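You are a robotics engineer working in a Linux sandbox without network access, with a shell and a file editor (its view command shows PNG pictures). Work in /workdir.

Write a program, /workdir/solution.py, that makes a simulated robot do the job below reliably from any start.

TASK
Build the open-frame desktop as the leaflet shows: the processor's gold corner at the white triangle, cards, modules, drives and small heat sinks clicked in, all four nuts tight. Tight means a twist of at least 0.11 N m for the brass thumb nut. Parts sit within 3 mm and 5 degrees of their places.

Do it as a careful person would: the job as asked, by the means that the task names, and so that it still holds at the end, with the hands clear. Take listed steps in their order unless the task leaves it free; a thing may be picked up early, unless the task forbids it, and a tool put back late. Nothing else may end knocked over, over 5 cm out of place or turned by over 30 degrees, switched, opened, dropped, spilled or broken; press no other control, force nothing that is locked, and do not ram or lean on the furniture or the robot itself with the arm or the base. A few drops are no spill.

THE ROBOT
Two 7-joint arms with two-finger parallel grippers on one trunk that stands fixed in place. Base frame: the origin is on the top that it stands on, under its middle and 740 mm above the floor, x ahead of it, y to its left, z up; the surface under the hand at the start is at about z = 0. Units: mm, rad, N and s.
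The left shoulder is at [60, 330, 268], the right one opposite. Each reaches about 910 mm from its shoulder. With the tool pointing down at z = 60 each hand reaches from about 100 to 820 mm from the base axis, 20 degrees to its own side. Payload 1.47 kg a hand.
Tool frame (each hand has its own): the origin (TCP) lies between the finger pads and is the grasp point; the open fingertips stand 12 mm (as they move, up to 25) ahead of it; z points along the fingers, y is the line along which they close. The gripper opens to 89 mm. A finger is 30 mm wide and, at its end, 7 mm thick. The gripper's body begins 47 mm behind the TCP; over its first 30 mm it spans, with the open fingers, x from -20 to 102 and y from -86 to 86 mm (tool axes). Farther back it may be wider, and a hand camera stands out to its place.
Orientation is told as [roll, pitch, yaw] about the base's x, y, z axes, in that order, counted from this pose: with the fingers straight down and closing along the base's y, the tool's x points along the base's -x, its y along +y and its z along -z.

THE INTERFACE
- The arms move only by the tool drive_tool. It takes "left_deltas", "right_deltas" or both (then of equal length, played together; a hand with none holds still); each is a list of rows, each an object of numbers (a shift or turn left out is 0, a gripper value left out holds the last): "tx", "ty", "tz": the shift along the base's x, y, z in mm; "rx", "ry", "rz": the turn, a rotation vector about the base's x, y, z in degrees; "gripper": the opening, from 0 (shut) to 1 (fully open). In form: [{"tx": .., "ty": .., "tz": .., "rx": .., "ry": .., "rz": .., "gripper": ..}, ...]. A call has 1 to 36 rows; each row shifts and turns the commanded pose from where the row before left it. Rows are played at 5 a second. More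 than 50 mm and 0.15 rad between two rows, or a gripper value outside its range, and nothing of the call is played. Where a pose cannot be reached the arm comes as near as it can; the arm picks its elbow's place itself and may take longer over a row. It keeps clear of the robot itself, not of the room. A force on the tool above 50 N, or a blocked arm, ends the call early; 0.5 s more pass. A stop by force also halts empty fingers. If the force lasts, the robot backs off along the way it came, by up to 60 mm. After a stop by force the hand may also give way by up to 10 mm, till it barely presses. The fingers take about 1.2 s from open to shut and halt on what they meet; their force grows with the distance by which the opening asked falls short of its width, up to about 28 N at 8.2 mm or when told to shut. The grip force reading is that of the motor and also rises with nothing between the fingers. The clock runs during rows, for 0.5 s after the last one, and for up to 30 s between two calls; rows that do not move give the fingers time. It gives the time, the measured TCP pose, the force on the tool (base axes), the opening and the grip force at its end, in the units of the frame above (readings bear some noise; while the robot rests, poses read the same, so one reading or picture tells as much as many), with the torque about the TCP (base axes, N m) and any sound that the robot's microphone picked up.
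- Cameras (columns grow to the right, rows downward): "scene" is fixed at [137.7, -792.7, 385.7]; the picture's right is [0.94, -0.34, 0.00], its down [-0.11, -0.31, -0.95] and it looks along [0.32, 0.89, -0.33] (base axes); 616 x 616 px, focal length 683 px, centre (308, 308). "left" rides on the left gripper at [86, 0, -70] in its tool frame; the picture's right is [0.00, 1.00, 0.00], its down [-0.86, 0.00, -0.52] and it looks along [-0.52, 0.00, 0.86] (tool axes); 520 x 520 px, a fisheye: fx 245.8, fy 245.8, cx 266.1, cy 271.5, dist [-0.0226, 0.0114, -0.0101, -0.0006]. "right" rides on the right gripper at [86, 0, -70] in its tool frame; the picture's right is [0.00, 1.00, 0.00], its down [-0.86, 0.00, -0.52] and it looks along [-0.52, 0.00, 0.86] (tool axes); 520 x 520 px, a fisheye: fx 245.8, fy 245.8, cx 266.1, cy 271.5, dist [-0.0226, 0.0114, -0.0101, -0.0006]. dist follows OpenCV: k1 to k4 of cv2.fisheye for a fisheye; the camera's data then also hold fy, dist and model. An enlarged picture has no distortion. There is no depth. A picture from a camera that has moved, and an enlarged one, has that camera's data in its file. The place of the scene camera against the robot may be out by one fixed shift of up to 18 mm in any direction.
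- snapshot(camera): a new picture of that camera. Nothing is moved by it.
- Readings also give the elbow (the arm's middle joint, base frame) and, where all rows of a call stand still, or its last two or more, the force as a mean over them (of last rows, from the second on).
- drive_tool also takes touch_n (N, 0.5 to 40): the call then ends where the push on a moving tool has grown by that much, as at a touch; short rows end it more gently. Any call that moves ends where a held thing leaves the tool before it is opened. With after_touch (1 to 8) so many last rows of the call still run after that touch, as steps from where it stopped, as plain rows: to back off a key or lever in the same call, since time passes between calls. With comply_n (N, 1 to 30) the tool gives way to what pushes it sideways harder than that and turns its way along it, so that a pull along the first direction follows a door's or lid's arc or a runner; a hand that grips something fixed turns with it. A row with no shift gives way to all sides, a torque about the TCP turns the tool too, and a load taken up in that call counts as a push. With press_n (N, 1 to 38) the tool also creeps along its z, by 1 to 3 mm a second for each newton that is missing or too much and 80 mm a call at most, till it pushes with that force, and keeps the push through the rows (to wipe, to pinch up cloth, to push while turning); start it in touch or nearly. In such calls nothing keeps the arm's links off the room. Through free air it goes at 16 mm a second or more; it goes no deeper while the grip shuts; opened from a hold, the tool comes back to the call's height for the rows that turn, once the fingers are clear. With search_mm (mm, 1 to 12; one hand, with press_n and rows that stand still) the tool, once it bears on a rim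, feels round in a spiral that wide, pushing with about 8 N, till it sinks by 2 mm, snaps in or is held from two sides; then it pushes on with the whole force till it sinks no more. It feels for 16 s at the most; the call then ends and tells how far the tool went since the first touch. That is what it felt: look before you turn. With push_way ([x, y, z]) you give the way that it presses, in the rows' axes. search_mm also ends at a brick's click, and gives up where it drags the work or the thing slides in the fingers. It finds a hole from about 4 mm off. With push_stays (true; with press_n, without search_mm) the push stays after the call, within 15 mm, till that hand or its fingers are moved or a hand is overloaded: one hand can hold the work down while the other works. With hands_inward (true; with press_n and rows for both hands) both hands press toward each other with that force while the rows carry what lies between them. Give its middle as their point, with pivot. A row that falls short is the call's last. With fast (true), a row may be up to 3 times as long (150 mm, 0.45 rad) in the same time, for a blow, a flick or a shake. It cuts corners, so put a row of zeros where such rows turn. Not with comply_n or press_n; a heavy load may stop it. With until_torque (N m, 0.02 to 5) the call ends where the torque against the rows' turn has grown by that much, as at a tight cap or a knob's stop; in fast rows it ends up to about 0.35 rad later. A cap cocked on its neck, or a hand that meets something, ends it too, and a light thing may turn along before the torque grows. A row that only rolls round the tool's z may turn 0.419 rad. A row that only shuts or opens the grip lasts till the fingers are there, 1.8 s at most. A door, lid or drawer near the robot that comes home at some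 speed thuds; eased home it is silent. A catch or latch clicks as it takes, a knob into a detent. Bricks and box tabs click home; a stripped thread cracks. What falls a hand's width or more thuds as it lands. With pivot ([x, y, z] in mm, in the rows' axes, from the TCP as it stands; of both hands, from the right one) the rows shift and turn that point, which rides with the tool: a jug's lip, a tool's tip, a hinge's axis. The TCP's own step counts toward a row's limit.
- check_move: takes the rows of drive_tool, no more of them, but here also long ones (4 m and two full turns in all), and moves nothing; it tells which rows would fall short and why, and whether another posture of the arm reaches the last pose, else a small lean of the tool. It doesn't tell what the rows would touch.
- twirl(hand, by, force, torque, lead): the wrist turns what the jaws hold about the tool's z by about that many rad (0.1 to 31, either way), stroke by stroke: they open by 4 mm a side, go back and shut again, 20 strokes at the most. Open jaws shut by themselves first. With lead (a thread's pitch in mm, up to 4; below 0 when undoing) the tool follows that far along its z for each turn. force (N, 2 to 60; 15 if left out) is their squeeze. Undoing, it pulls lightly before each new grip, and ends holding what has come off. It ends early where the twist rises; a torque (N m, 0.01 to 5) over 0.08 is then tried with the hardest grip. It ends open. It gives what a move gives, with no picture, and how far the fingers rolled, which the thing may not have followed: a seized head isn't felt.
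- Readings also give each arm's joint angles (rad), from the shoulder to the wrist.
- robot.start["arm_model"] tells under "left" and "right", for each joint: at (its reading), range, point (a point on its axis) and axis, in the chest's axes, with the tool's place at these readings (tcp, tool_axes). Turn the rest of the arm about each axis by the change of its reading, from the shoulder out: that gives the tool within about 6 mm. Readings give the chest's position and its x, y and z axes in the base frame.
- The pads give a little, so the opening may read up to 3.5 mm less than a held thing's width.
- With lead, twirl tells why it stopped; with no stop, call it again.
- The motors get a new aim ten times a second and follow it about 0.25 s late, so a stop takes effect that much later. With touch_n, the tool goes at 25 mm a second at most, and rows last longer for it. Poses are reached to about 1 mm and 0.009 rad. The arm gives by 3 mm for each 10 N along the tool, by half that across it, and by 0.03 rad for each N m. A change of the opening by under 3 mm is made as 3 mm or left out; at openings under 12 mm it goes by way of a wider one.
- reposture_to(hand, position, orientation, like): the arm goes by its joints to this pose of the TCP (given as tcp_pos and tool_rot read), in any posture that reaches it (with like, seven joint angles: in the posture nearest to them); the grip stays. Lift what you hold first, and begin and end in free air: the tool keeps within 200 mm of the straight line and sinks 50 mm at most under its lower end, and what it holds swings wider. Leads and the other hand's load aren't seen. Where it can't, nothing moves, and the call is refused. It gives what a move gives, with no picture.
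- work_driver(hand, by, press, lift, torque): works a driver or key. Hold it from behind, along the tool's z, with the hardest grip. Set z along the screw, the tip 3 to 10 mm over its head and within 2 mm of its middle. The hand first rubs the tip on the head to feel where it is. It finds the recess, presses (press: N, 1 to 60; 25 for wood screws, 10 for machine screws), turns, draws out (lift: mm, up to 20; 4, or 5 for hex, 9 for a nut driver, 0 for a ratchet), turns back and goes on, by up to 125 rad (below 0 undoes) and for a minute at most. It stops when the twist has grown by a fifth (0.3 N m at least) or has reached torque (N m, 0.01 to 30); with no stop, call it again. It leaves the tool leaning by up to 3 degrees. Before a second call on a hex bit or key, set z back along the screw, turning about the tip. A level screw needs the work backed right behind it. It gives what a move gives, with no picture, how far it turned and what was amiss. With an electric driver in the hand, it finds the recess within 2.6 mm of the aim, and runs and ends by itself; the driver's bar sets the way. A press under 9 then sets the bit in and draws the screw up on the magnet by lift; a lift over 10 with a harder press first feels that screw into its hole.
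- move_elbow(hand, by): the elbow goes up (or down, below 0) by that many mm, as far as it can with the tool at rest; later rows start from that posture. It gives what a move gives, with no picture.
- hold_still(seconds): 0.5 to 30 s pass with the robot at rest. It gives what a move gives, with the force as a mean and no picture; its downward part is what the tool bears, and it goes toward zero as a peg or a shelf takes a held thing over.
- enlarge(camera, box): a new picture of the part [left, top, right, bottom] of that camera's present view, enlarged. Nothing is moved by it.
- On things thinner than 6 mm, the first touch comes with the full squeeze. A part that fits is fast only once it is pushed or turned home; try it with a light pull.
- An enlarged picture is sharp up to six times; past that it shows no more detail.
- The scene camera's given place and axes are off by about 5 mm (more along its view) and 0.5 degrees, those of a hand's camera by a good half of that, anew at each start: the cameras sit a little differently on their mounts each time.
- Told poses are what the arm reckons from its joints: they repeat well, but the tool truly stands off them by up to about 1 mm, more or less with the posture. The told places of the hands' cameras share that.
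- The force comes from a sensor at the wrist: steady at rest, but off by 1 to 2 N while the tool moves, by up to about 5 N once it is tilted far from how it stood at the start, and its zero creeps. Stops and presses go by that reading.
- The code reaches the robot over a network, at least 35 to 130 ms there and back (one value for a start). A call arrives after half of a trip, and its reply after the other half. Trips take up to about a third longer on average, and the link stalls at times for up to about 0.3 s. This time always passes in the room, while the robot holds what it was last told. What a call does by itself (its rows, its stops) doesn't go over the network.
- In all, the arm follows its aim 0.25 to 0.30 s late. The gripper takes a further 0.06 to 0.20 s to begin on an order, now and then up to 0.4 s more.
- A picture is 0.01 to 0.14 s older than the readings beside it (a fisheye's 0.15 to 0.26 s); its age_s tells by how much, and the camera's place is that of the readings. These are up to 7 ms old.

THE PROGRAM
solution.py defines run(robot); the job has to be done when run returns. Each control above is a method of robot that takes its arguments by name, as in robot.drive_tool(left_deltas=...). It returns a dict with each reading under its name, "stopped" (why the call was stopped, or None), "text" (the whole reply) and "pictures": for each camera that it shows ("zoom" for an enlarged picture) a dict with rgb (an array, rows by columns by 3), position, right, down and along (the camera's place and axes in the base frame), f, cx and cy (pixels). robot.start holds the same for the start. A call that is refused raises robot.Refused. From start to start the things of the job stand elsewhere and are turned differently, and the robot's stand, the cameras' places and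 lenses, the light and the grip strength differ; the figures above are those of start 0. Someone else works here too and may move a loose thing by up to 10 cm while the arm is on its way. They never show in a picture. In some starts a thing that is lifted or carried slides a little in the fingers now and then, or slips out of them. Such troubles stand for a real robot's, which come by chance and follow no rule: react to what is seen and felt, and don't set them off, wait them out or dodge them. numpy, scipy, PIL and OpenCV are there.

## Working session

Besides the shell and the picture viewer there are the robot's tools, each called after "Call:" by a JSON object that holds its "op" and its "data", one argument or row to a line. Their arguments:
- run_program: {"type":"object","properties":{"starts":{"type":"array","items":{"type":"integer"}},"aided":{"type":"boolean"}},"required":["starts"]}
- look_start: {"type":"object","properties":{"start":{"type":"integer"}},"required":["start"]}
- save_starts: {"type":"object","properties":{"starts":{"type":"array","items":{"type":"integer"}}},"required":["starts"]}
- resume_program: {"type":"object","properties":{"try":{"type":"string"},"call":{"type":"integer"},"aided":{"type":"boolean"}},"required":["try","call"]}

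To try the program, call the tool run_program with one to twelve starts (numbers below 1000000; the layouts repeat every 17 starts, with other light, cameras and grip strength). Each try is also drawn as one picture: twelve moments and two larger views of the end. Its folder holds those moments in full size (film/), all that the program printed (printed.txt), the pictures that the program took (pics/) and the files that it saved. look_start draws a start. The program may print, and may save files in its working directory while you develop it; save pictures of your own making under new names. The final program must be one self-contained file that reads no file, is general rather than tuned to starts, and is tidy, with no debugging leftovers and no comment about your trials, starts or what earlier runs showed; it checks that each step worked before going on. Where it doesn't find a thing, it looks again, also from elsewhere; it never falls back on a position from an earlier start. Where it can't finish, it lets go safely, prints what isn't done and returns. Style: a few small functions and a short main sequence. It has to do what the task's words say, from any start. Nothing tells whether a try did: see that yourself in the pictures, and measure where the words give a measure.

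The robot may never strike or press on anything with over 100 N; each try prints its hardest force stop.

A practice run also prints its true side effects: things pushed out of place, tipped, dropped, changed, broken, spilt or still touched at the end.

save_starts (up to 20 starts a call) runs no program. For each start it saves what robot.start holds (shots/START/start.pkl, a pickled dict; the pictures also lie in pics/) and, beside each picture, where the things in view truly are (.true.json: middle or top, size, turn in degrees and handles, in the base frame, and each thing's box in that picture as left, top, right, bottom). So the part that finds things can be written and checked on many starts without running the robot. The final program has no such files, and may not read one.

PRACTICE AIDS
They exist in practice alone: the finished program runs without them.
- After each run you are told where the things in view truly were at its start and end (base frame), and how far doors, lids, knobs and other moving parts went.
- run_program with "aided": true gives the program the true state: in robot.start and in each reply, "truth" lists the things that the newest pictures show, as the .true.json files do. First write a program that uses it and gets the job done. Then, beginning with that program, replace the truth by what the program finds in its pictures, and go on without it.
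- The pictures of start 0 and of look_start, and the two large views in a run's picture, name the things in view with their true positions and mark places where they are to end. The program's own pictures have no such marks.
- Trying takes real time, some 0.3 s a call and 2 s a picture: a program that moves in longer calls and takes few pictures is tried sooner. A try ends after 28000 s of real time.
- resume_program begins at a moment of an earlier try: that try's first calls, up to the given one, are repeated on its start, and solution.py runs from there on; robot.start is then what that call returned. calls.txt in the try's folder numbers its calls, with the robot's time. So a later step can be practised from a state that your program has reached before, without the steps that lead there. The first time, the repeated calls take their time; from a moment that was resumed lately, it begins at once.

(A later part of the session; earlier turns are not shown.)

View /workdir/v/a.png

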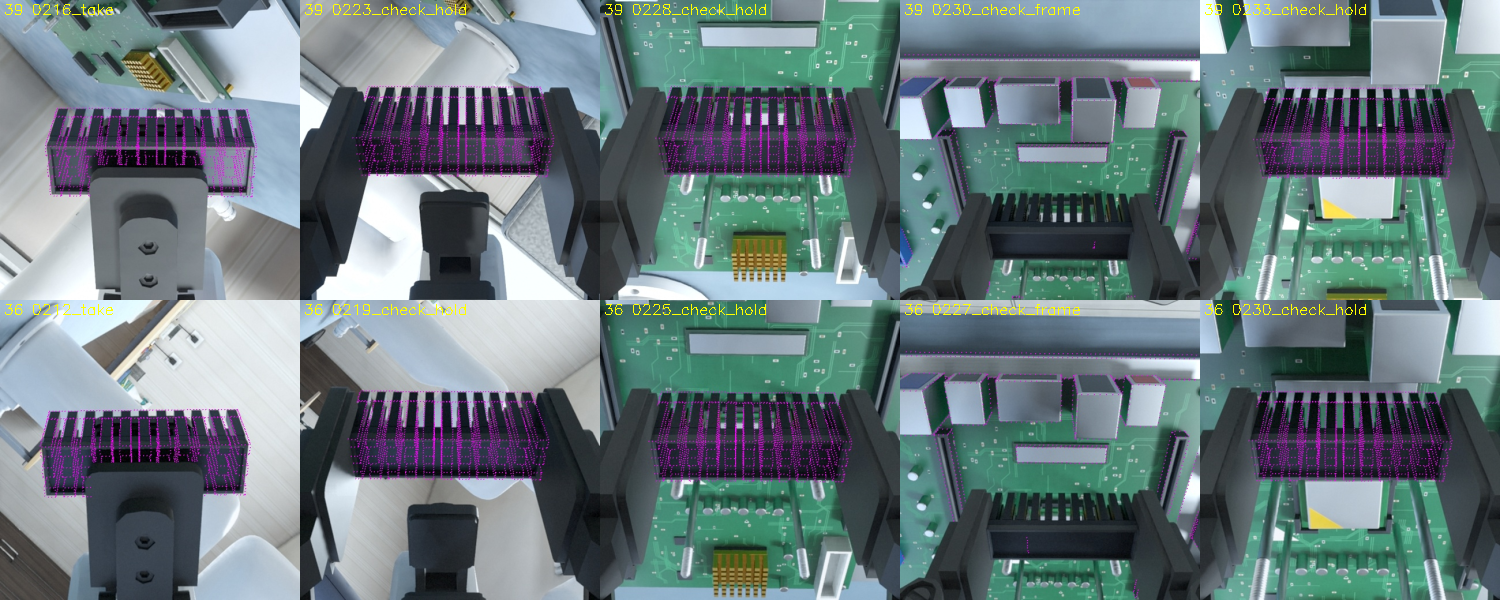

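```bash
cd /workdir; wc -l src/*.py; cat src/a_geometry.py src/d_arm.py src/e_robot.py
```

```text
  144 src/a_geometry.py
  103 src/b_shapes.py
  374 src/c_vision.py
  109 src/d_arm.py
  184 src/e_robot.py
  101 src/f_models.py
  154 src/g_parts.py
   54 src/h_bench.py
  135 src/i_find.py
   95 src/j_plan.py
  209 src/k_work.py
   24 src/l_main.py
 1686 total
"""Builds the open-frame desktop with two arms, their hand cameras and a box model of every part.

Units are mm, rad and N. Poses are 4 x 4 matrices, often stacked; "a_in_b" is the pose of a in the axes of b.
"""
import contextlib
import copy
import itertools
from dataclasses import dataclass, field
from functools import cached_property, lru_cache

import cv2
import numpy as np
from scipy.spatial import ConvexHull
from scipy.spatial.transform import Rotation

RNG = np.random.default_rng(0)
X, Y, Z = np.eye(3)
DEG = np.pi / 180


class Trouble(Exception):
    """A step that did not work."""


# ---------------------------------------------------------------- geometry

def unit(v):
    return v / np.maximum(np.linalg.norm(v, axis=-1, keepdims=True), 1e-9)


def pose(shift=(0, 0, 0), turn=(0, 0, 0)):
    """Pose from a shift and a rotation vector."""
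    shift, turn = np.broadcast_arrays(np.asarray(shift, float), np.asarray(turn, float))
    out = np.zeros(shift.shape[:-1] + (4, 4))
    out[..., :3, :3] = Rotation.from_rotvec(turn.reshape(-1, 3).copy()).as_matrix().reshape(shift.shape + (3,))
    out[..., :3, 3], out[..., 3, 3] = shift, 1
    return out


def pose_of_axes(origin, x, y, z):
    return np.vstack([np.column_stack([x, y, z, origin]), [0, 0, 0, 1]]).astype(float)


def inv(poses):
    return np.linalg.inv(poses)


def turn_of(poses):
    return Rotation.from_matrix(poses[..., :3, :3].reshape(-1, 3, 3)).as_rotvec().reshape(poses.shape[:-2] + (3,))


def turned(poses, vectors):
    return vectors @ np.swapaxes(poses[..., :3, :3], -1, -2)


def placed(poses, points):
    return turned(poses, points) + (poses[..., None, :3, 3] if np.ndim(points) > 1 else poses[..., :3, 3])


def nudged(poses, steps):
    """Poses shifted along and turned about the outer axes, each about its own origin."""
    out = pose(turn=steps[..., 3:]) @ poses
    out[..., :3, 3] = poses[..., :3, 3] + steps[..., :3]
    return out


def step_between(start, goal):
    """The step by which nudged takes start to goal."""
    return np.concatenate([goal[..., :3, 3] - start[..., :3, 3], turn_of(goal @ inv(start))], -1)


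def ring(middle, radius, count=8):
    angles = np.arange(count) * 2 * np.pi / count
    return middle + radius * np.c_[np.cos(angles), np.sin(angles), 0 * angles]


def raised(poses, height):
    return pose(height * Z) @ poses


def backed(tools, distance):
    return tools @ pose(-distance * Z)


@dataclass
class Boxes:
    """Rounded boxes: the poses of their middles (..., n, 4, 4), half sizes (n, 3) and rounding radii (n)."""
    poses: np.ndarray
    half: np.ndarray
    radius: np.ndarray

    @staticmethod
    def of(rows):
        """From rows of x0, x1, y0, y1, z0, z1 and, if wanted, a radius that is added all round."""
        rows = np.array([tuple(row) + (0,) * (7 - len(row)) for row in rows], float).reshape(-1, 7)
        low, high = rows[:, 0:6:2], rows[:, 1:6:2]
        return Boxes(pose((low + high) / 2), np.abs(high - low) / 2, rows[:, 6])

    def at(self, poses):
        return Boxes(poses[..., None, :, :] @ self.poses, self.half, self.radius)

    def __add__(self, other):
        stack = np.broadcast_shapes(self.poses.shape[:-3], other.poses.shape[:-3])
        poses = [np.broadcast_to(b.poses, stack + b.poses.shape[-3:]) for b in (self, other)]
        return Boxes(np.concatenate(poses, -3), np.vstack([self.half, other.half]), np.r_[self.radius, other.radius])

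    def __getitem__(self, which):
        return Boxes(self.poses[..., which, :, :], self.half[which], self.radius[which])

    def extent(self):
        return np.einsum("...nij,nj->...ni", np.abs(self.poses[..., :3, :3]), self.half) + self.radius[:, None]

    def clearance(self, other, limit=30.0):
        """The least gap to the other boxes, up to limit, for each set in the stack; below 0 they overlap."""
        stack = np.broadcast_shapes(self.poses.shape[:-3], other.poses.shape[:-3])
        count = int(np.prod(stack))
        a, b, a_extent, b_extent = (np.broadcast_to(v, stack + v.shape[-n:]).reshape((count,) + v.shape[-n:]) for v, n in
                                    ((self.poses, 3), (other.poses, 3), (self.extent() + limit, 2), (other.extent(), 2)))
        (a_low, a_high), (b_low, b_high) = ((p[..., :3, 3] - e, p[..., :3, 3] + e) for p, e in ((a, a_extent), (b, b_extent)))
        gaps = np.full(count, float(limit))
        for first in range(0, count if len(self.half) else 0, 200):
            some = slice(first, first + 200)
            s, j = np.nonzero(((b_low[some] < a_high[some].max(1)[:, None]) & (b_high[some] > a_low[some].min(1)[:, None])).all(2))
            s += first
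            pairs, i = np.nonzero(((b_low[s, j, None] < a_high[s]) & (b_high[s, j, None] > a_low[s])).all(2))
            s, j = s[pairs], j[pairs]
            np.minimum.at(gaps, s, box_gap(a[s, i], self.half[i], b[s, j], other.half[j]) - self.radius[i] - other.radius[j])
        return gaps.reshape(stack)


def box_gap(a, a_half, b, b_half):
    """The widest gap between paired boxes along their separating axes."""
    b_axes = np.swapaxes(b[:, :3, :3], 1, 2) @ a[:, :3, :3]
    offset = np.einsum("ni,nij->nj", b[:, :3, 3] - a[:, :3, 3], a[:, :3, :3])
    a_axes = np.broadcast_to(np.eye(3), b_axes.shape)
    near_b = offset
    for _ in range(2):
        near_a = np.clip(near_b, -a_half, a_half)
        along_b = np.clip(np.einsum("nij,nj->ni", b_axes, near_a - offset), -b_half, b_half)
        near_b = offset + np.einsum("ni,nij->nj", along_b, b_axes)
    crossed = np.cross(a_axes[:, :, None], b_axes[:, None]).reshape(-1, 9, 3)
    axes = unit(np.concatenate([a_axes, b_axes, crossed, (near_b - near_a)[:, None]], 1) + 1e-7)
    reach = np.abs(axes) @ a_half[..., None] + np.abs(axes @ np.swapaxes(b_axes, 1, 2)) @ b_half[..., None]
    return (np.abs(axes @ offset[..., None]) - reach)[..., 0].max(1, initial=-np.inf)
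# ---------------------------------------------------------------- the arms

OPEN = 89.0
TOOL_DOWN = pose(turn=np.pi * Y)
# The right arm's links when it stands straight up, from its foot: the joint that carries each, and its box.
LINKS = [(0, (0, 0, 0, 0, -50, 270, 50)), (0, (-20, 20, -20, 20, -35, -30, 44)), (1, (-15, 15, -15, 85, 253, 283, 38)),
         (2, (-20, 20, 85, 95, 243, 392, 28)), (2, (-10, 10, -10, 85, 355, 390, 32)), (3, (0, 0, 0, 10, 400, 520, 44)),
         (3, (25, 70, -85, 45, 540, 578, 32)), (4, (-40, 45, -85, -80, 575, 665, 32)),
         (4, (-37, -13, -80, 12, 645, 665, 32)), (4, (-25, -25, 0, 0, 660, 770, 44)),
         (5, (-43, -7, -65, -50, 815, 922, 24)), (6, (-110, -13, -35, 33, 892, 915, 30)),
         (6, (-101, -101, 0, 0, 895, 985, 41)), (6, (-70, -70, 0, 0, 930, 940, 40))]
PALM = [(-5, 5, -33, 33, -100, -67, 20), (-7, 7, -22, 22, -125, -110, 30), (-58, -28, -18, 18, -131, -84),
        (0, 0, -20, 20, -165, -160, 38), (74, 102, -13, 13, -100, -62), (35, 80, -4, 4, -130, -90)]
TRUNK = [(0, 0, 0, 0, 0, 80, 48), (-110, 35, -15, 15, 110, 135, 15), (-70, -70, 0, 0, 100, 700, 30)]


def fingertip(gap):
    """How far the fingertips stand ahead of the TCP."""
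    return np.sqrt(55 ** 2 - (gap / 2 - 9) ** 2) - 30


def finger_rows(gap):
    y, tip = gap / 2, fingertip(gap)
    rows = [(-15, 15, y, y + 7, tip - 40, tip), (-9, 9, y + 7, y + 14, tip - 45, tip - 11),
            (-15, 15, min(y + 3, 14), y + 18, -60, tip - 54), (-15, 15, y + 3, y + 18, tip - 54, tip - 40),
            (-10, 10, y + 14, y + 33, tip - 72, tip - 50), (-8, 8, y + 25, y + 52 - gap / 9, -95, tip - 62)]
    return [(x0, x1, side * y0, side * y1, z0, z1) for x0, x1, y0, y1, z0, z1 in rows for side in (1, -1)]


def hand_boxes(gap, slack=0.0):
    """The room that the hand takes up as each finger opens by slack."""
    ends = np.array([finger_rows(gap), finger_rows(min(gap + 2 * slack, OPEN))]).reshape(2, -1, 3, 2)
    return Boxes.of(list(np.stack([ends.min((0, 3)), ends.max((0, 3))], -1).reshape(-1, 6)) + PALM)


@lru_cache(maxsize=8)
def hand_shape(gap):
    """The parts of the hand that its own camera sees."""
    return Shape([box("dark", *row) for row in finger_rows(gap)[:10] + [(-28, 28, -55, 55, -130, -45)]])


def downward(position, yaw):
    return pose(position, np.multiply.outer(yaw, Z)) @ TOOL_DOWN


class Kinematics:
    """One arm's joints and links, for stacks of joint angles."""

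    def __init__(self, start, side):
        model = start["arm_model"][side]
        chest = pose_of_axes(start["chest position"], *start["chest axes"])
        self.limits = np.array(model["range"]).T
        self.points, self.axes = placed(chest, np.array(model["point"])), turned(chest, unit(np.array(model["axis"])))
        self.zero, self.tcp = np.array(model["at"]), chest @ pose_of_axes(model["tcp"], *model["tool_axes"])
        self.foot = self.points[0] * [1, 1, 0]
        self.carriers = [joint for joint, _ in LINKS]
        self.links = Boxes.of(row for _, row in LINKS)
        self.links.poses[:, 1, 3] *= self.axes[0, 2].round()
        self.links = self.links.at(pose(self.foot))
        self.links.poses = inv(self.frames(np.zeros(7))[self.carriers]) @ self.links.poses

    def frames(self, joints):
        """How the foot and each of the seven links have moved."""
        moves = pose(turn=(joints - self.zero)[..., None] * self.axes)
        moves[..., :3, 3] = self.points - np.einsum("...nij,nj->...ni", moves[..., :3, :3], self.points)
        frames = [np.broadcast_to(np.eye(4), moves.shape[:-3] + (4, 4))]
        for joint in range(7):
            frames.append(frames[-1] @ moves[..., joint, :, :])
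        return np.stack(frames, -3)

    def tool(self, joints):
        return self.frames(joints)[..., 7, :, :] @ self.tcp

    def link_boxes(self, joints):
        return Boxes(self.frames(joints)[..., self.carriers, :, :] @ self.links.poses, self.links.half, self.links.radius)

    def solve(self, tools, joints, swivel=None, rounds=25):
        """Joint angles for the tool poses, from a first guess, and whether they reach them."""
        joints = np.array(np.broadcast_to(joints, tools.shape[:-2] + (7,)))
        weights = np.r_[np.full(3, 1 / 300), 1, 1, 1]
        for turn in range(rounds + 1):
            frames = self.frames(joints)
            tool = frames[..., 7, :, :] @ self.tcp
            error = step_between(tool, tools) * weights
            if turn == rounds:
                break
            axes = np.einsum("...nij,nj->...ni", frames[..., :7, :3, :3], self.axes)
            points = np.einsum("...nij,nj->...ni", frames[..., :7, :3, :3], self.points) + frames[..., :7, :3, 3]
            rates = np.concatenate([np.cross(axes, tool[..., None, :3, 3] - points), axes], -1) * weights
            inverse = rates @ inv(np.swapaxes(rates, -1, -2) @ rates + 2e-4 * np.eye(6))
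            wish = np.zeros_like(joints)
            if swivel is not None and turn < rounds - 4:
                wish[..., 2] = 0.7 * (swivel - joints[..., 2])
            step = wish + (inverse @ (error[..., None] - np.swapaxes(rates, -1, -2) @ wish[..., None]))[..., 0]
            joints = joints + step / np.maximum(1, np.abs(step[..., :6]).max(-1, keepdims=True) / 0.5)
            joints[..., :6] = np.clip(joints[..., :6], self.limits[0, :6] + 0.06, self.limits[1, :6] - 0.06)
        if swivel is not None:
            joints[..., 6] = (joints[..., 6] + np.pi) % (2 * np.pi) - np.pi
        inside = (np.abs(joints[..., 6]) < self.limits[1, 6] - 0.1) & (joints[..., 3] > 0.4)
        return joints, inside & (np.abs(error).max(-1) < 1e-3)

    def guess(self, tools, swivel, twist):
        """A first guess of the joint angles, with the elbow up."""
        wrist = backed(tools, 240)[..., :3, 3] - self.foot
        bearing = np.arctan2(wrist[..., 1], wrist[..., 0]) * self.axes[0, 2]
        joints = np.tile([0, 0, swivel, 1.9, twist, 1.2, 0], bearing.shape + (1,))
        joints[..., 0] = bearing - swivel
        joints[..., 6] = turn_of(inv(self.tool(joints)) @ tools)[..., 2] * (self.axes[6] @ self.tcp[:3, 2]).round()
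        return joints
POSTURES = [(0, 0), (0.6, 0), (-0.6, 0), (0, 1.5), (0, -1.5), (1.1, 0), (-1.1, 0)]  # elbow swivel, wrist twist
PARKED = np.array([0, -0.8, 0, 1.7, 0, 1.65, 0])
NO_BOXES = Boxes.of([])


def strain(joints):
    """How awkward postures are."""
    return (np.abs(joints[..., 2]) + np.abs(joints[..., 4]) + np.abs(joints[..., 6]) / 2) / 4 + 0.15 / np.abs(joints[..., 5])


class Arm(Kinematics):
    """One arm: its readings, its hand camera and its moves."""

    def __init__(self, robot, side):
        super().__init__(robot.start, side)
        self.robot, self.side = robot, side
        self.other, self.held, self.held_gap, self.clicks = None, None, 0.0, 0
        self.read(robot.start)
        self.aim = self.place
        self.mount = np.eye(4)  # the camera's true pose in its told one
        self.tint = tint_of(robot.start["pictures"][side]["rgb"][:345])
        self.first_view = self.view_of(robot.start["pictures"][side])

    def read(self, reply):
        self.joints, self.gap = np.array(reply[self.side + "_joint angles"]), reply[self.side + "_finger_gap"]
        turn = Rotation.from_euler("xyz", reply[self.side + "_tool_rot"]).as_rotvec()
        self.place = pose(reply[self.side + "_tcp_pos"], turn) @ TOOL_DOWN
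        self.force = np.array(reply[self.side + "_contact_force"])

    def call(self, control, **arguments):
        try:
            reply = getattr(self.robot, control)(**arguments)
        except self.robot.Refused as refusal:
            raise Trouble(f"{control} was refused: {refusal}") from None
        self.read(reply)
        self.other.read(reply)
        self.clicks += "snap" in reply.get("heard", "")
        if reply["stopped"] or control == "twirl":
            self.aim = self.place
        for arm in (self, self.other):
            if arm.held and arm.gap < arm.held_gap / 2:
                raise Trouble(f"the {arm.lose().name} slipped out of the fingers")
        return reply

    def lose(self):
        """Takes note that the held part now lies somewhere below the hand."""
        part, self.held = self.held, None
        part.put(raised(part.place, -part.outline()[:, 2].min()))
        part.strayed = True
        return part

    def hand(self):
        """The hand and what it holds, in the tool's axes."""
        return hand_boxes(self.gap) + (self.held.body.at(self.held.local) if self.held else NO_BOXES)

    def boxes(self, joints):
        return self.link_boxes(joints) + hand_boxes(self.gap).at(self.tool(joints))

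    def room_for(self, joints, hand, scene):
        """The clearance of the arm, and of a hand on it, from the scene and from the arm itself."""
        links, hand = self.link_boxes(joints), hand.at(self.tool(joints))
        upper, fore = links[:5], links[10:]
        return np.minimum.reduce([links[2:].clearance(scene) - 8, hand.clearance(scene),
                                  (hand + fore).clearance(upper) - 8, hand.clearance(links[5:10]) - 8])

    def postures(self, stops, hand, scene, margin):
        """For each of many ways, a posture at its first stop from which the tool gets to the others; and whether there is one."""
        joints, found = np.zeros((len(stops[0]), 7)), np.zeros(len(stops[0]), bool)
        for swivel, twist in POSTURES:
            left = np.flatnonzero(~found)
            for k, tools in enumerate(stops):
                if len(left) and k == 0:
                    bent, reached = self.solve(tools[left], self.guess(tools[left], swivel, twist), swivel)
                    joints[left] = bent
                elif len(left):
                    bent, reached = self.solve(tools[left], joints[left], rounds=8)
                if len(left):
                    left = left[reached][self.room_for(bent[reached], NO_BOXES if k else hand, scene) >= (0 if k else margin)]
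            found[left] = True
        return joints, found

    def route(self, goal, scene):
        """Postures by way of which the arm gets to the goal without touching anything."""
        hand, ends = self.hand(), np.array([self.joints, goal])
        margin = min(20, self.room_for(ends, hand, scene).min() - 1.5)

        def free(a, b):
            steps = np.linspace(a, b, 2 + int(np.abs(b - a).max() / 0.04))
            return self.room_for(steps, hand, scene).min() >= margin

        def detours(end, spread):
            shifts = np.array([(0, 0, 0), (0, 0, 50), (0, 0, 110), (0, 0, 190)] * 3, float)
            shifts[4:] += RNG.normal(0, spread, (8, 3))
            vias, reached = self.solve(pose(shifts) @ self.tool(end), end, rounds=10)
            return [end] + [via for via in vias[1:][reached[1:]] if free(end, via)]

        if free(*ends):
            return [goal]
        for spread in (40, 80, 120, 120):
            pairs = itertools.product(detours(ends[0], spread), detours(ends[1], spread))
            for a, b in sorted(pairs, key=lambda vias: np.abs(np.diff([ends[0], *vias, goal], axis=0)).sum())[1:50]:
                if free(a, b):
                    return [via for via in (a, b) if np.abs(via - ends).max(1).min() > 1e-6] + [goal]
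        raise Trouble(f"there is no free way for the {self.side} arm")

    def travel(self, goal, scene):
        if np.abs(goal - self.joints).max() > 0.04:
            for joints in self.route(goal, scene):
                self.swing(joints)

    def swing(self, goal, splits=3):
        """Goes straight by the joints: in stages, where the tool would stray far or the robot refuses the whole way."""
        tools = self.tool(np.linspace(self.joints, goal, 13))
        path, chord = tools[:, :3, 3], np.linspace(*tools[[0, -1], :3, 3], 13)
        reply = None
        if not splits or np.linalg.norm(path - chord, axis=1).max() < 120 and path[:, 2].min() > chord[:, 2].min() - 35:
            turn = Rotation.from_matrix((tools[-1] @ inv(TOOL_DOWN))[:3, :3]).as_euler("xyz")
            with contextlib.suppress(Trouble) if splits else contextlib.nullcontext():
                reply = self.call("reposture_to", hand=self.side, position=path[-1].tolist(), orientation=turn.tolist(), like=goal.tolist())
        if reply is None:
            self.swing((self.joints + goal) / 2, splits - 1)
            self.swing(goal, splits - 1)
        elif reply["stopped"]:
            raise Trouble(reply["stopped"])
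        else:
            self.aim = tools[-1]

    def drive(self, rows, **options):
        return self.call("drive_tool", **{self.side + "_deltas": rows}, **options)

    def slide(self, goal, speed=150, **options):
        """Takes the tool along a straight line. Tells whether it got there."""
        step = step_between(self.aim, goal)
        count = int(np.clip(np.ceil(max(np.linalg.norm(step[:3]) * 5 / speed, np.linalg.norm(step[3:]) / 0.12)), 1, 36))
        row = dict(zip(("tx", "ty", "tz", "rx", "ry", "rz"), (np.r_[step[:3], step[3:] / DEG] / count).tolist()))
        self.aim = goal
        return not self.drive([row] * count, **options)["stopped"]

    def lower(self, depth, speed=12):
        """Lowers the hand till it touches something. Tells whether it did."""
        return not self.slide(raised(self.aim, -depth), speed, touch_n=4)

    def press(self, force):
        """Pushes straight down in small steps, till something clicks, gives way or bears the force; then eases off."""
        clicks, start, idle = self.clicks, self.place, self.force
        for _ in range(14):
            push, drift = self.force - idle, step_between(start, self.place)[:3]
            if self.clicks > clicks or push[2] > force - 1.5 or drift[2] < -3:
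                break
            step = np.r_[np.clip(0.1 * push[:2] - 0.7 * drift[:2], -1, 1), -min(2, 0.3 * (force - push[2]))]
            self.slide(pose(step) @ self.aim)
        self.slide(self.place, speed=30)

    def open_to(self, gap):
        self.drive([{"gripper": float(np.clip(gap / OPEN, 0, 1))}])

    def view_of(self, picture):
        return View(picture, self.mount, self.tint, [(hand_shape(round(self.gap)), self.place)])

    def look_at(self, points, widest=170):
        """An enlarged picture that holds the points."""
        self.call("hold_still", seconds=0.5)
        pixels = pixels_of(self.first_view.lens, placed(inv(self.place @ CAMERA_IN_TOOL @ self.mount), points)).clip(60, 460)
        middle, half = (pixels.max(0) + pixels.min(0)) / 2, np.clip(np.ptp(pixels, axis=0).max() / 2, 42, widest)
        box = np.r_[middle - half, middle + half].clip(20, 500)
        return self.view_of(self.robot.enlarge(camera=self.side, box=box.tolist())["pictures"]["zoom"])

    def viewpoint(self, target, distance, scene, unlike=(), heading=None):
        """A posture from which the camera sees the target from above, if possible from a new side."""
        count = 160
        lean, bearing = 40 * DEG * RNG.random(count), 2 * np.pi * RNG.random(count)
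        sights = pose(turn=lean[:, None] * np.c_[np.cos(bearing), np.sin(bearing), np.zeros(count)])
        yaw = 2 * np.pi * RNG.random(count) if heading is None else heading + RNG.normal(0, 0.2, count)
        cameras = pose(target) @ sights @ backed(downward(np.zeros(3), yaw), distance) @ pose(turn=np.pi / 2 * Z)
        tools = cameras @ pose(turn=-16 * DEG * X) @ inv(CAMERA_IN_TOOL)
        joints, found = self.postures([tools], self.hand(), scene, 20)
        ray = Boxes.of([(0, 0, 0, 0, 60, distance - 130, 12)]).at(cameras)
        found &= np.minimum(ray.clearance(scene), ray.clearance(self.link_boxes(joints)) - 15) > 0
        cost = 2 * lean + 0.3 * np.abs(joints - self.joints).max(1) + np.abs(joints[:, 2]) / 2
        for view in unlike:
            cost += 4 * np.maximum(0, 0.55 - np.arccos(unit(target - view.camera[:3, 3]) @ cameras[:, :3, 2].T * 0.9999))
        if not found.any():
            raise Trouble(f"the {self.side} camera has no view of {np.round(target)}")
        return joints[np.argmin(np.where(found, cost, np.inf))]
```

```bash
cd /workdir; cat src/k_work.py src/l_main.py
```

```text
# ---------------------------------------------------------------- handling parts

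def measure(thing, view, spread, wide, others, axes=np.eye(4), stretch=0.0):
    """A thing's pose and quality of fit in one view: within spread of the expected one, unless it fits far better within wide."""
    def fitted(guess, leeway):
        return fit(thing.shape, guess, [view], np.array(leeway), others, axes, stretch=stretch)

    near, far = fitted(thing.place, spread), fitted(fitted(thing.place, wide)[0], spread)
    return far if far[1] > 1.3 * near[1] + 0.03 else near


def take(bench, arm, part, grip, joints):
    """Closes the hand on a part that lies ready or that the other hand shows."""
    width, expected = grip.widths[0], part.middle
    arm.open_to(width + 2 * SLACK)
    arm.travel(joints, bench.scene(arm))
    others = bench.sights(part) + [(hand_shape(round(arm.other.gap)), arm.other.place)]
    height = 1.5 if arm.other.held else 0.4
    place, quality = measure(part, arm.look_at(part.outline(8)), [1.5, 1.5, height, 0.015, 0.015, 0.03],
                             [4, 4, 2 * height, 0.03, 0.03, 0.08], others, stretch=part.stretch)
    if quality < 0.1 or np.linalg.norm(placed(place, part.shape.middle) - expected) > 7:
        raise Trouble(f"the {part.name} is no longer where it was")
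    part.put(place, part.base)
    tool = place @ grip.tools[0]
    arrived = arm.slide(backed(tool, 45), speed=80) and arm.slide(tool, speed=20, touch_n=5)
    if arrived or np.linalg.norm(step_between(arm.place, tool)[:3]) < 1.5:
        arm.open_to(0)
        if max(0.25, width - 4) < arm.gap < width + 4.5:
            arm.held, arm.held_gap = part, arm.gap
            part.put(arm.place @ inv(grip.tools[0]), arm)
            return
    withdraw(arm, max(width, arm.gap - SLACK))
    raise Trouble(f"the fingers missed the {part.name}")


def withdraw(arm, width):
    """Opens the hand and takes it back."""
    arm.held = None
    arm.open_to(width + 2 * SLACK)
    arm.slide(backed(arm.place, APPROACH), speed=100)


def check_hold(bench, arm):
    """Measures how the part sits in the hand."""
    part = arm.held
    view = arm.look_at(part.outline(6))
    part.put(measure(part, view, [0.8, 0.4, 1.5, 0.012, 0.05, 0.012], [4, 0.4, 4, 0.012, 0.15, 0.012],
                     bench.sights(part), arm.place, part.stretch)[0], arm)


def check_frame(bench, arm, seat):
    """Measures where the frame stands, by the camera that is to guide the part."""
    frame = bench.frame
    points = frame.shape.edges[0]
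    view = arm.look_at(placed(frame.place, points[np.linalg.norm(points - seat[:3, 3], axis=1) < 75]), 115)
    frame.put(measure(frame, view, [1.2, 1.2, 0.6, 0.003, 0.003, 0.005], [4, 4, 0.6, 0.003, 0.003, 0.02], bench.sights(frame))[0])


def pick(bench, part):
    """Finds the part and lifts it."""
    locate(bench, part)
    arm, (grip, *_) = choose(bench, part, [(arm, at_pick(bench, arm, part, part.grips)[0]) for arm in bench.arms])
    usable_grip, joints = at_pick(bench, arm, part, grip)
    if np.isinf(usable_grip.costs[0]):
        raise Trouble(f"the {part.name} is out of reach")
    bench.park(arm.other)
    take(bench, arm, part, grip, joints[0])
    arm.slide(raised(arm.place, 15), speed=25)
    arm.slide(raised(arm.aim, LIFT - 15), speed=80)


def held_grip(arm):
    return Grips(inv(arm.held.local)[None], np.array([arm.gap + 1]), np.zeros(1))


def hand_over(bench, giver, grip):
    part = giver.held
    give_joints, take_joints = meeting(bench, giver, part, grip)
    bench.go(giver, give_joints)
    check_hold(bench, giver)
    take(bench, giver.other, part, grip, take_joints)
    withdraw(giver, giver.gap)


def regrip(bench, part):
    """Passes the part from hand to hand till it is held so that it can go in."""
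    for _ in range(4):
        arm = part.base
        check_hold(bench, arm)
        _, (_, *onward) = choose(bench, part, [(arm, held_grip(arm))])
        if not onward:
            return
        hand_over(bench, arm, onward[0])
    raise Trouble(f"the {part.name} keeps changing hands")


def lay_down(bench, arm):
    """Puts what the hand holds on a free spot of the table."""
    hand, scene = arm.hand(), bench.scene(arm, parked=True)
    spots = pose(RNG.uniform((170, -350, 0), (480, 550, 0), (400, 3)))
    spots = spots[np.argsort(-Boxes.of([(-30, 30, -30, 30, 45, 50)]).at(spots).clearance(scene, 90).round())[:40]]
    reach = (hand.poses[:, 2, 3] + hand.extent()[:, 2]).max()
    tools = spots @ downward(reach * Z, RNG.uniform(-np.pi, np.pi, len(spots)))
    joints, found = arm.postures([raised(tools, 25), tools], hand, scene, 15)
    if not found.any():
        raise Trouble(f"there is no room to put the {arm.held.name} down")
    bench.go(arm, joints[found.argmax()])
    arm.lower(40)
    arm.lose()
    withdraw(arm, arm.gap + 20)


# ---------------------------------------------------------------- setting parts in

def height_above(bench, part, seat):
    return placed(inv(bench.frame.place @ seat), part.place[:3, 3])[2]


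def offer(bench, arm):
    """Brings the held part just above its seat, and gives that seat."""
    part = arm.held
    _, (seat,), (joints,) = at_seat(bench, arm, part, held_grip(arm))
    bench.go(arm, joints)
    for height in (8, 3):
        check_hold(bench, arm)
        check_frame(bench, arm, seat)
        arm.slide(raised(bench.frame.place @ seat, part.depth + height) @ inv(part.local), speed=3 * height, touch_n=4)
    return seat


def feel_in(bench, arm, seat):
    """Lowers the held part into its seat, and feels for the mouth if it lands on the rim."""
    part, clicks = arm.held, arm.clicks
    for searches in range(3):
        if searches:
            arm.drive([{"tz": 0}] * 5, press_n=10, push_way=[0, 0, -1], search_mm=1.5 + searches)
        arm.lower(height_above(bench, part, seat) + 8)
        if arm.clicks > clicks or height_above(bench, part, seat) < part.entered:
            return
    arm.slide(raised(arm.place, part.depth + HOVER - height_above(bench, part, seat)), speed=30)
    raise Trouble(f"the {part.name} does not go in")


def screw_down(arm, height):
    """Turns a nut down from a height above its seat. Tells whether it got tight there."""
    start = arm.place
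    for _ in range(6):
        reply = arm.call("twirl", hand=arm.side, by=16, lead=0.7, torque=0.16)
        sunk = start[2, 3] - arm.place[2, 3]
        if "torque" in (reply["stopped"] or ""):
            return height - sunk < 3
        arm.slide(raised(start, -sunk - 0.3))
    return False


def press_home(bench, part):
    """Presses on the part with shut fingertips. Tells whether it clicked."""
    top = placed(part.place, part.shape.high * Z)
    tools = downward(top + (fingertip(0) + 5) * Z, np.arctan2(*part.place[1::-1, 0]) + np.arange(0, 360, 15) * DEG)
    crossing = np.abs(tools[:, :3, 0] @ part.place[:3, 0])
    for arm in sorted(bench.arms, key=lambda arm: np.linalg.norm(arm.place[:3, 3] - top)):
        scene = bench.scene(arm, part, parked=True)
        joints, found = arm.postures([raised(tools, 25), tools], hand_boxes(0), scene, 5)
        found &= (hand_boxes(0).at(raised(tools, -8)).clearance(scene) > 2) & (crossing > 0.6)
        if found.any():
            best, clicks = np.argmin(np.where(found, np.abs(joints - arm.joints).max(1) - 3 * crossing, np.inf)), arm.clicks
            arm.open_to(0)
            bench.go(arm, joints[best])
            if arm.slide(tools[best], speed=40) and arm.lower(22):
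                arm.press(42)
            arm.slide(raised(arm.place, 35), speed=60)
            return arm.clicks > clicks
    raise Trouble(f"no hand gets at the {part.name}")


def set_in(bench, arm):
    """Sets the held part into its seat, makes it fast and lets go."""
    part, clicks = arm.held, arm.clicks
    seat, width = offer(bench, arm), arm.gap
    feel_in(bench, arm, seat)
    if arm.clicks == clicks:
        arm.press(26 if part.clicks else 7)
    height, arm.held = height_above(bench, part, seat), None
    part.put(bench.frame.place @ seat, bench.frame)
    part.done = screw_down(arm, height) if isinstance(part, Nut) else arm.clicks > clicks if part.clicks else height < 2.5
    withdraw(arm, width)
    if part.clicks:
        part.done = part.done or press_home(bench, part) or press_home(bench, part)
    if not part.done:
        part.strayed = True
        raise Trouble(f"the {part.name} is not home")


def install(bench, part):
    """Gets a part into its place, taking it up again from wherever a failed attempt has left it."""
    failures = 0
    for _ in range(7):
        try:
            if not isinstance(part.base, Arm):
                pick(bench, part)
            regrip(bench, part)
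            set_in(bench, part.base)
            return
        except Trouble as trouble:
            print(f"{part.name}: {trouble}")
            failures = failures + 1 if isinstance(part.base, Arm) else 0
        if failures > 1:
            with contextlib.suppress(Trouble):
                lay_down(bench, part.base)
def is_covered(bench, part):
    """Tells whether another part lies on this one."""
    return any(part.body.at(raised(part.place, 15)).clearance(other.body.at(other.place)) < 0
               and other.middle[2] > part.middle[2] for other in bench.parts if other is not part)


def run(robot):
    bench = Bench(robot)
    try:
        survey(bench)
        for step in bench.steps:
            for part in sorted(step, key=lambda part: is_covered(bench, part)):
                install(bench, part)
            if not all(part.done for part in step):
                break
    except Trouble as trouble:
        print(trouble)
    for arm in bench.arms:
        with contextlib.suppress(Trouble):
            if arm.held:
                lay_down(bench, arm)
            bench.park(arm)
    undone = [part.name for part in bench.parts if not part.done]
    print("Not done: " + ", ".join(undone) if undone else "The desktop is built.")
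```

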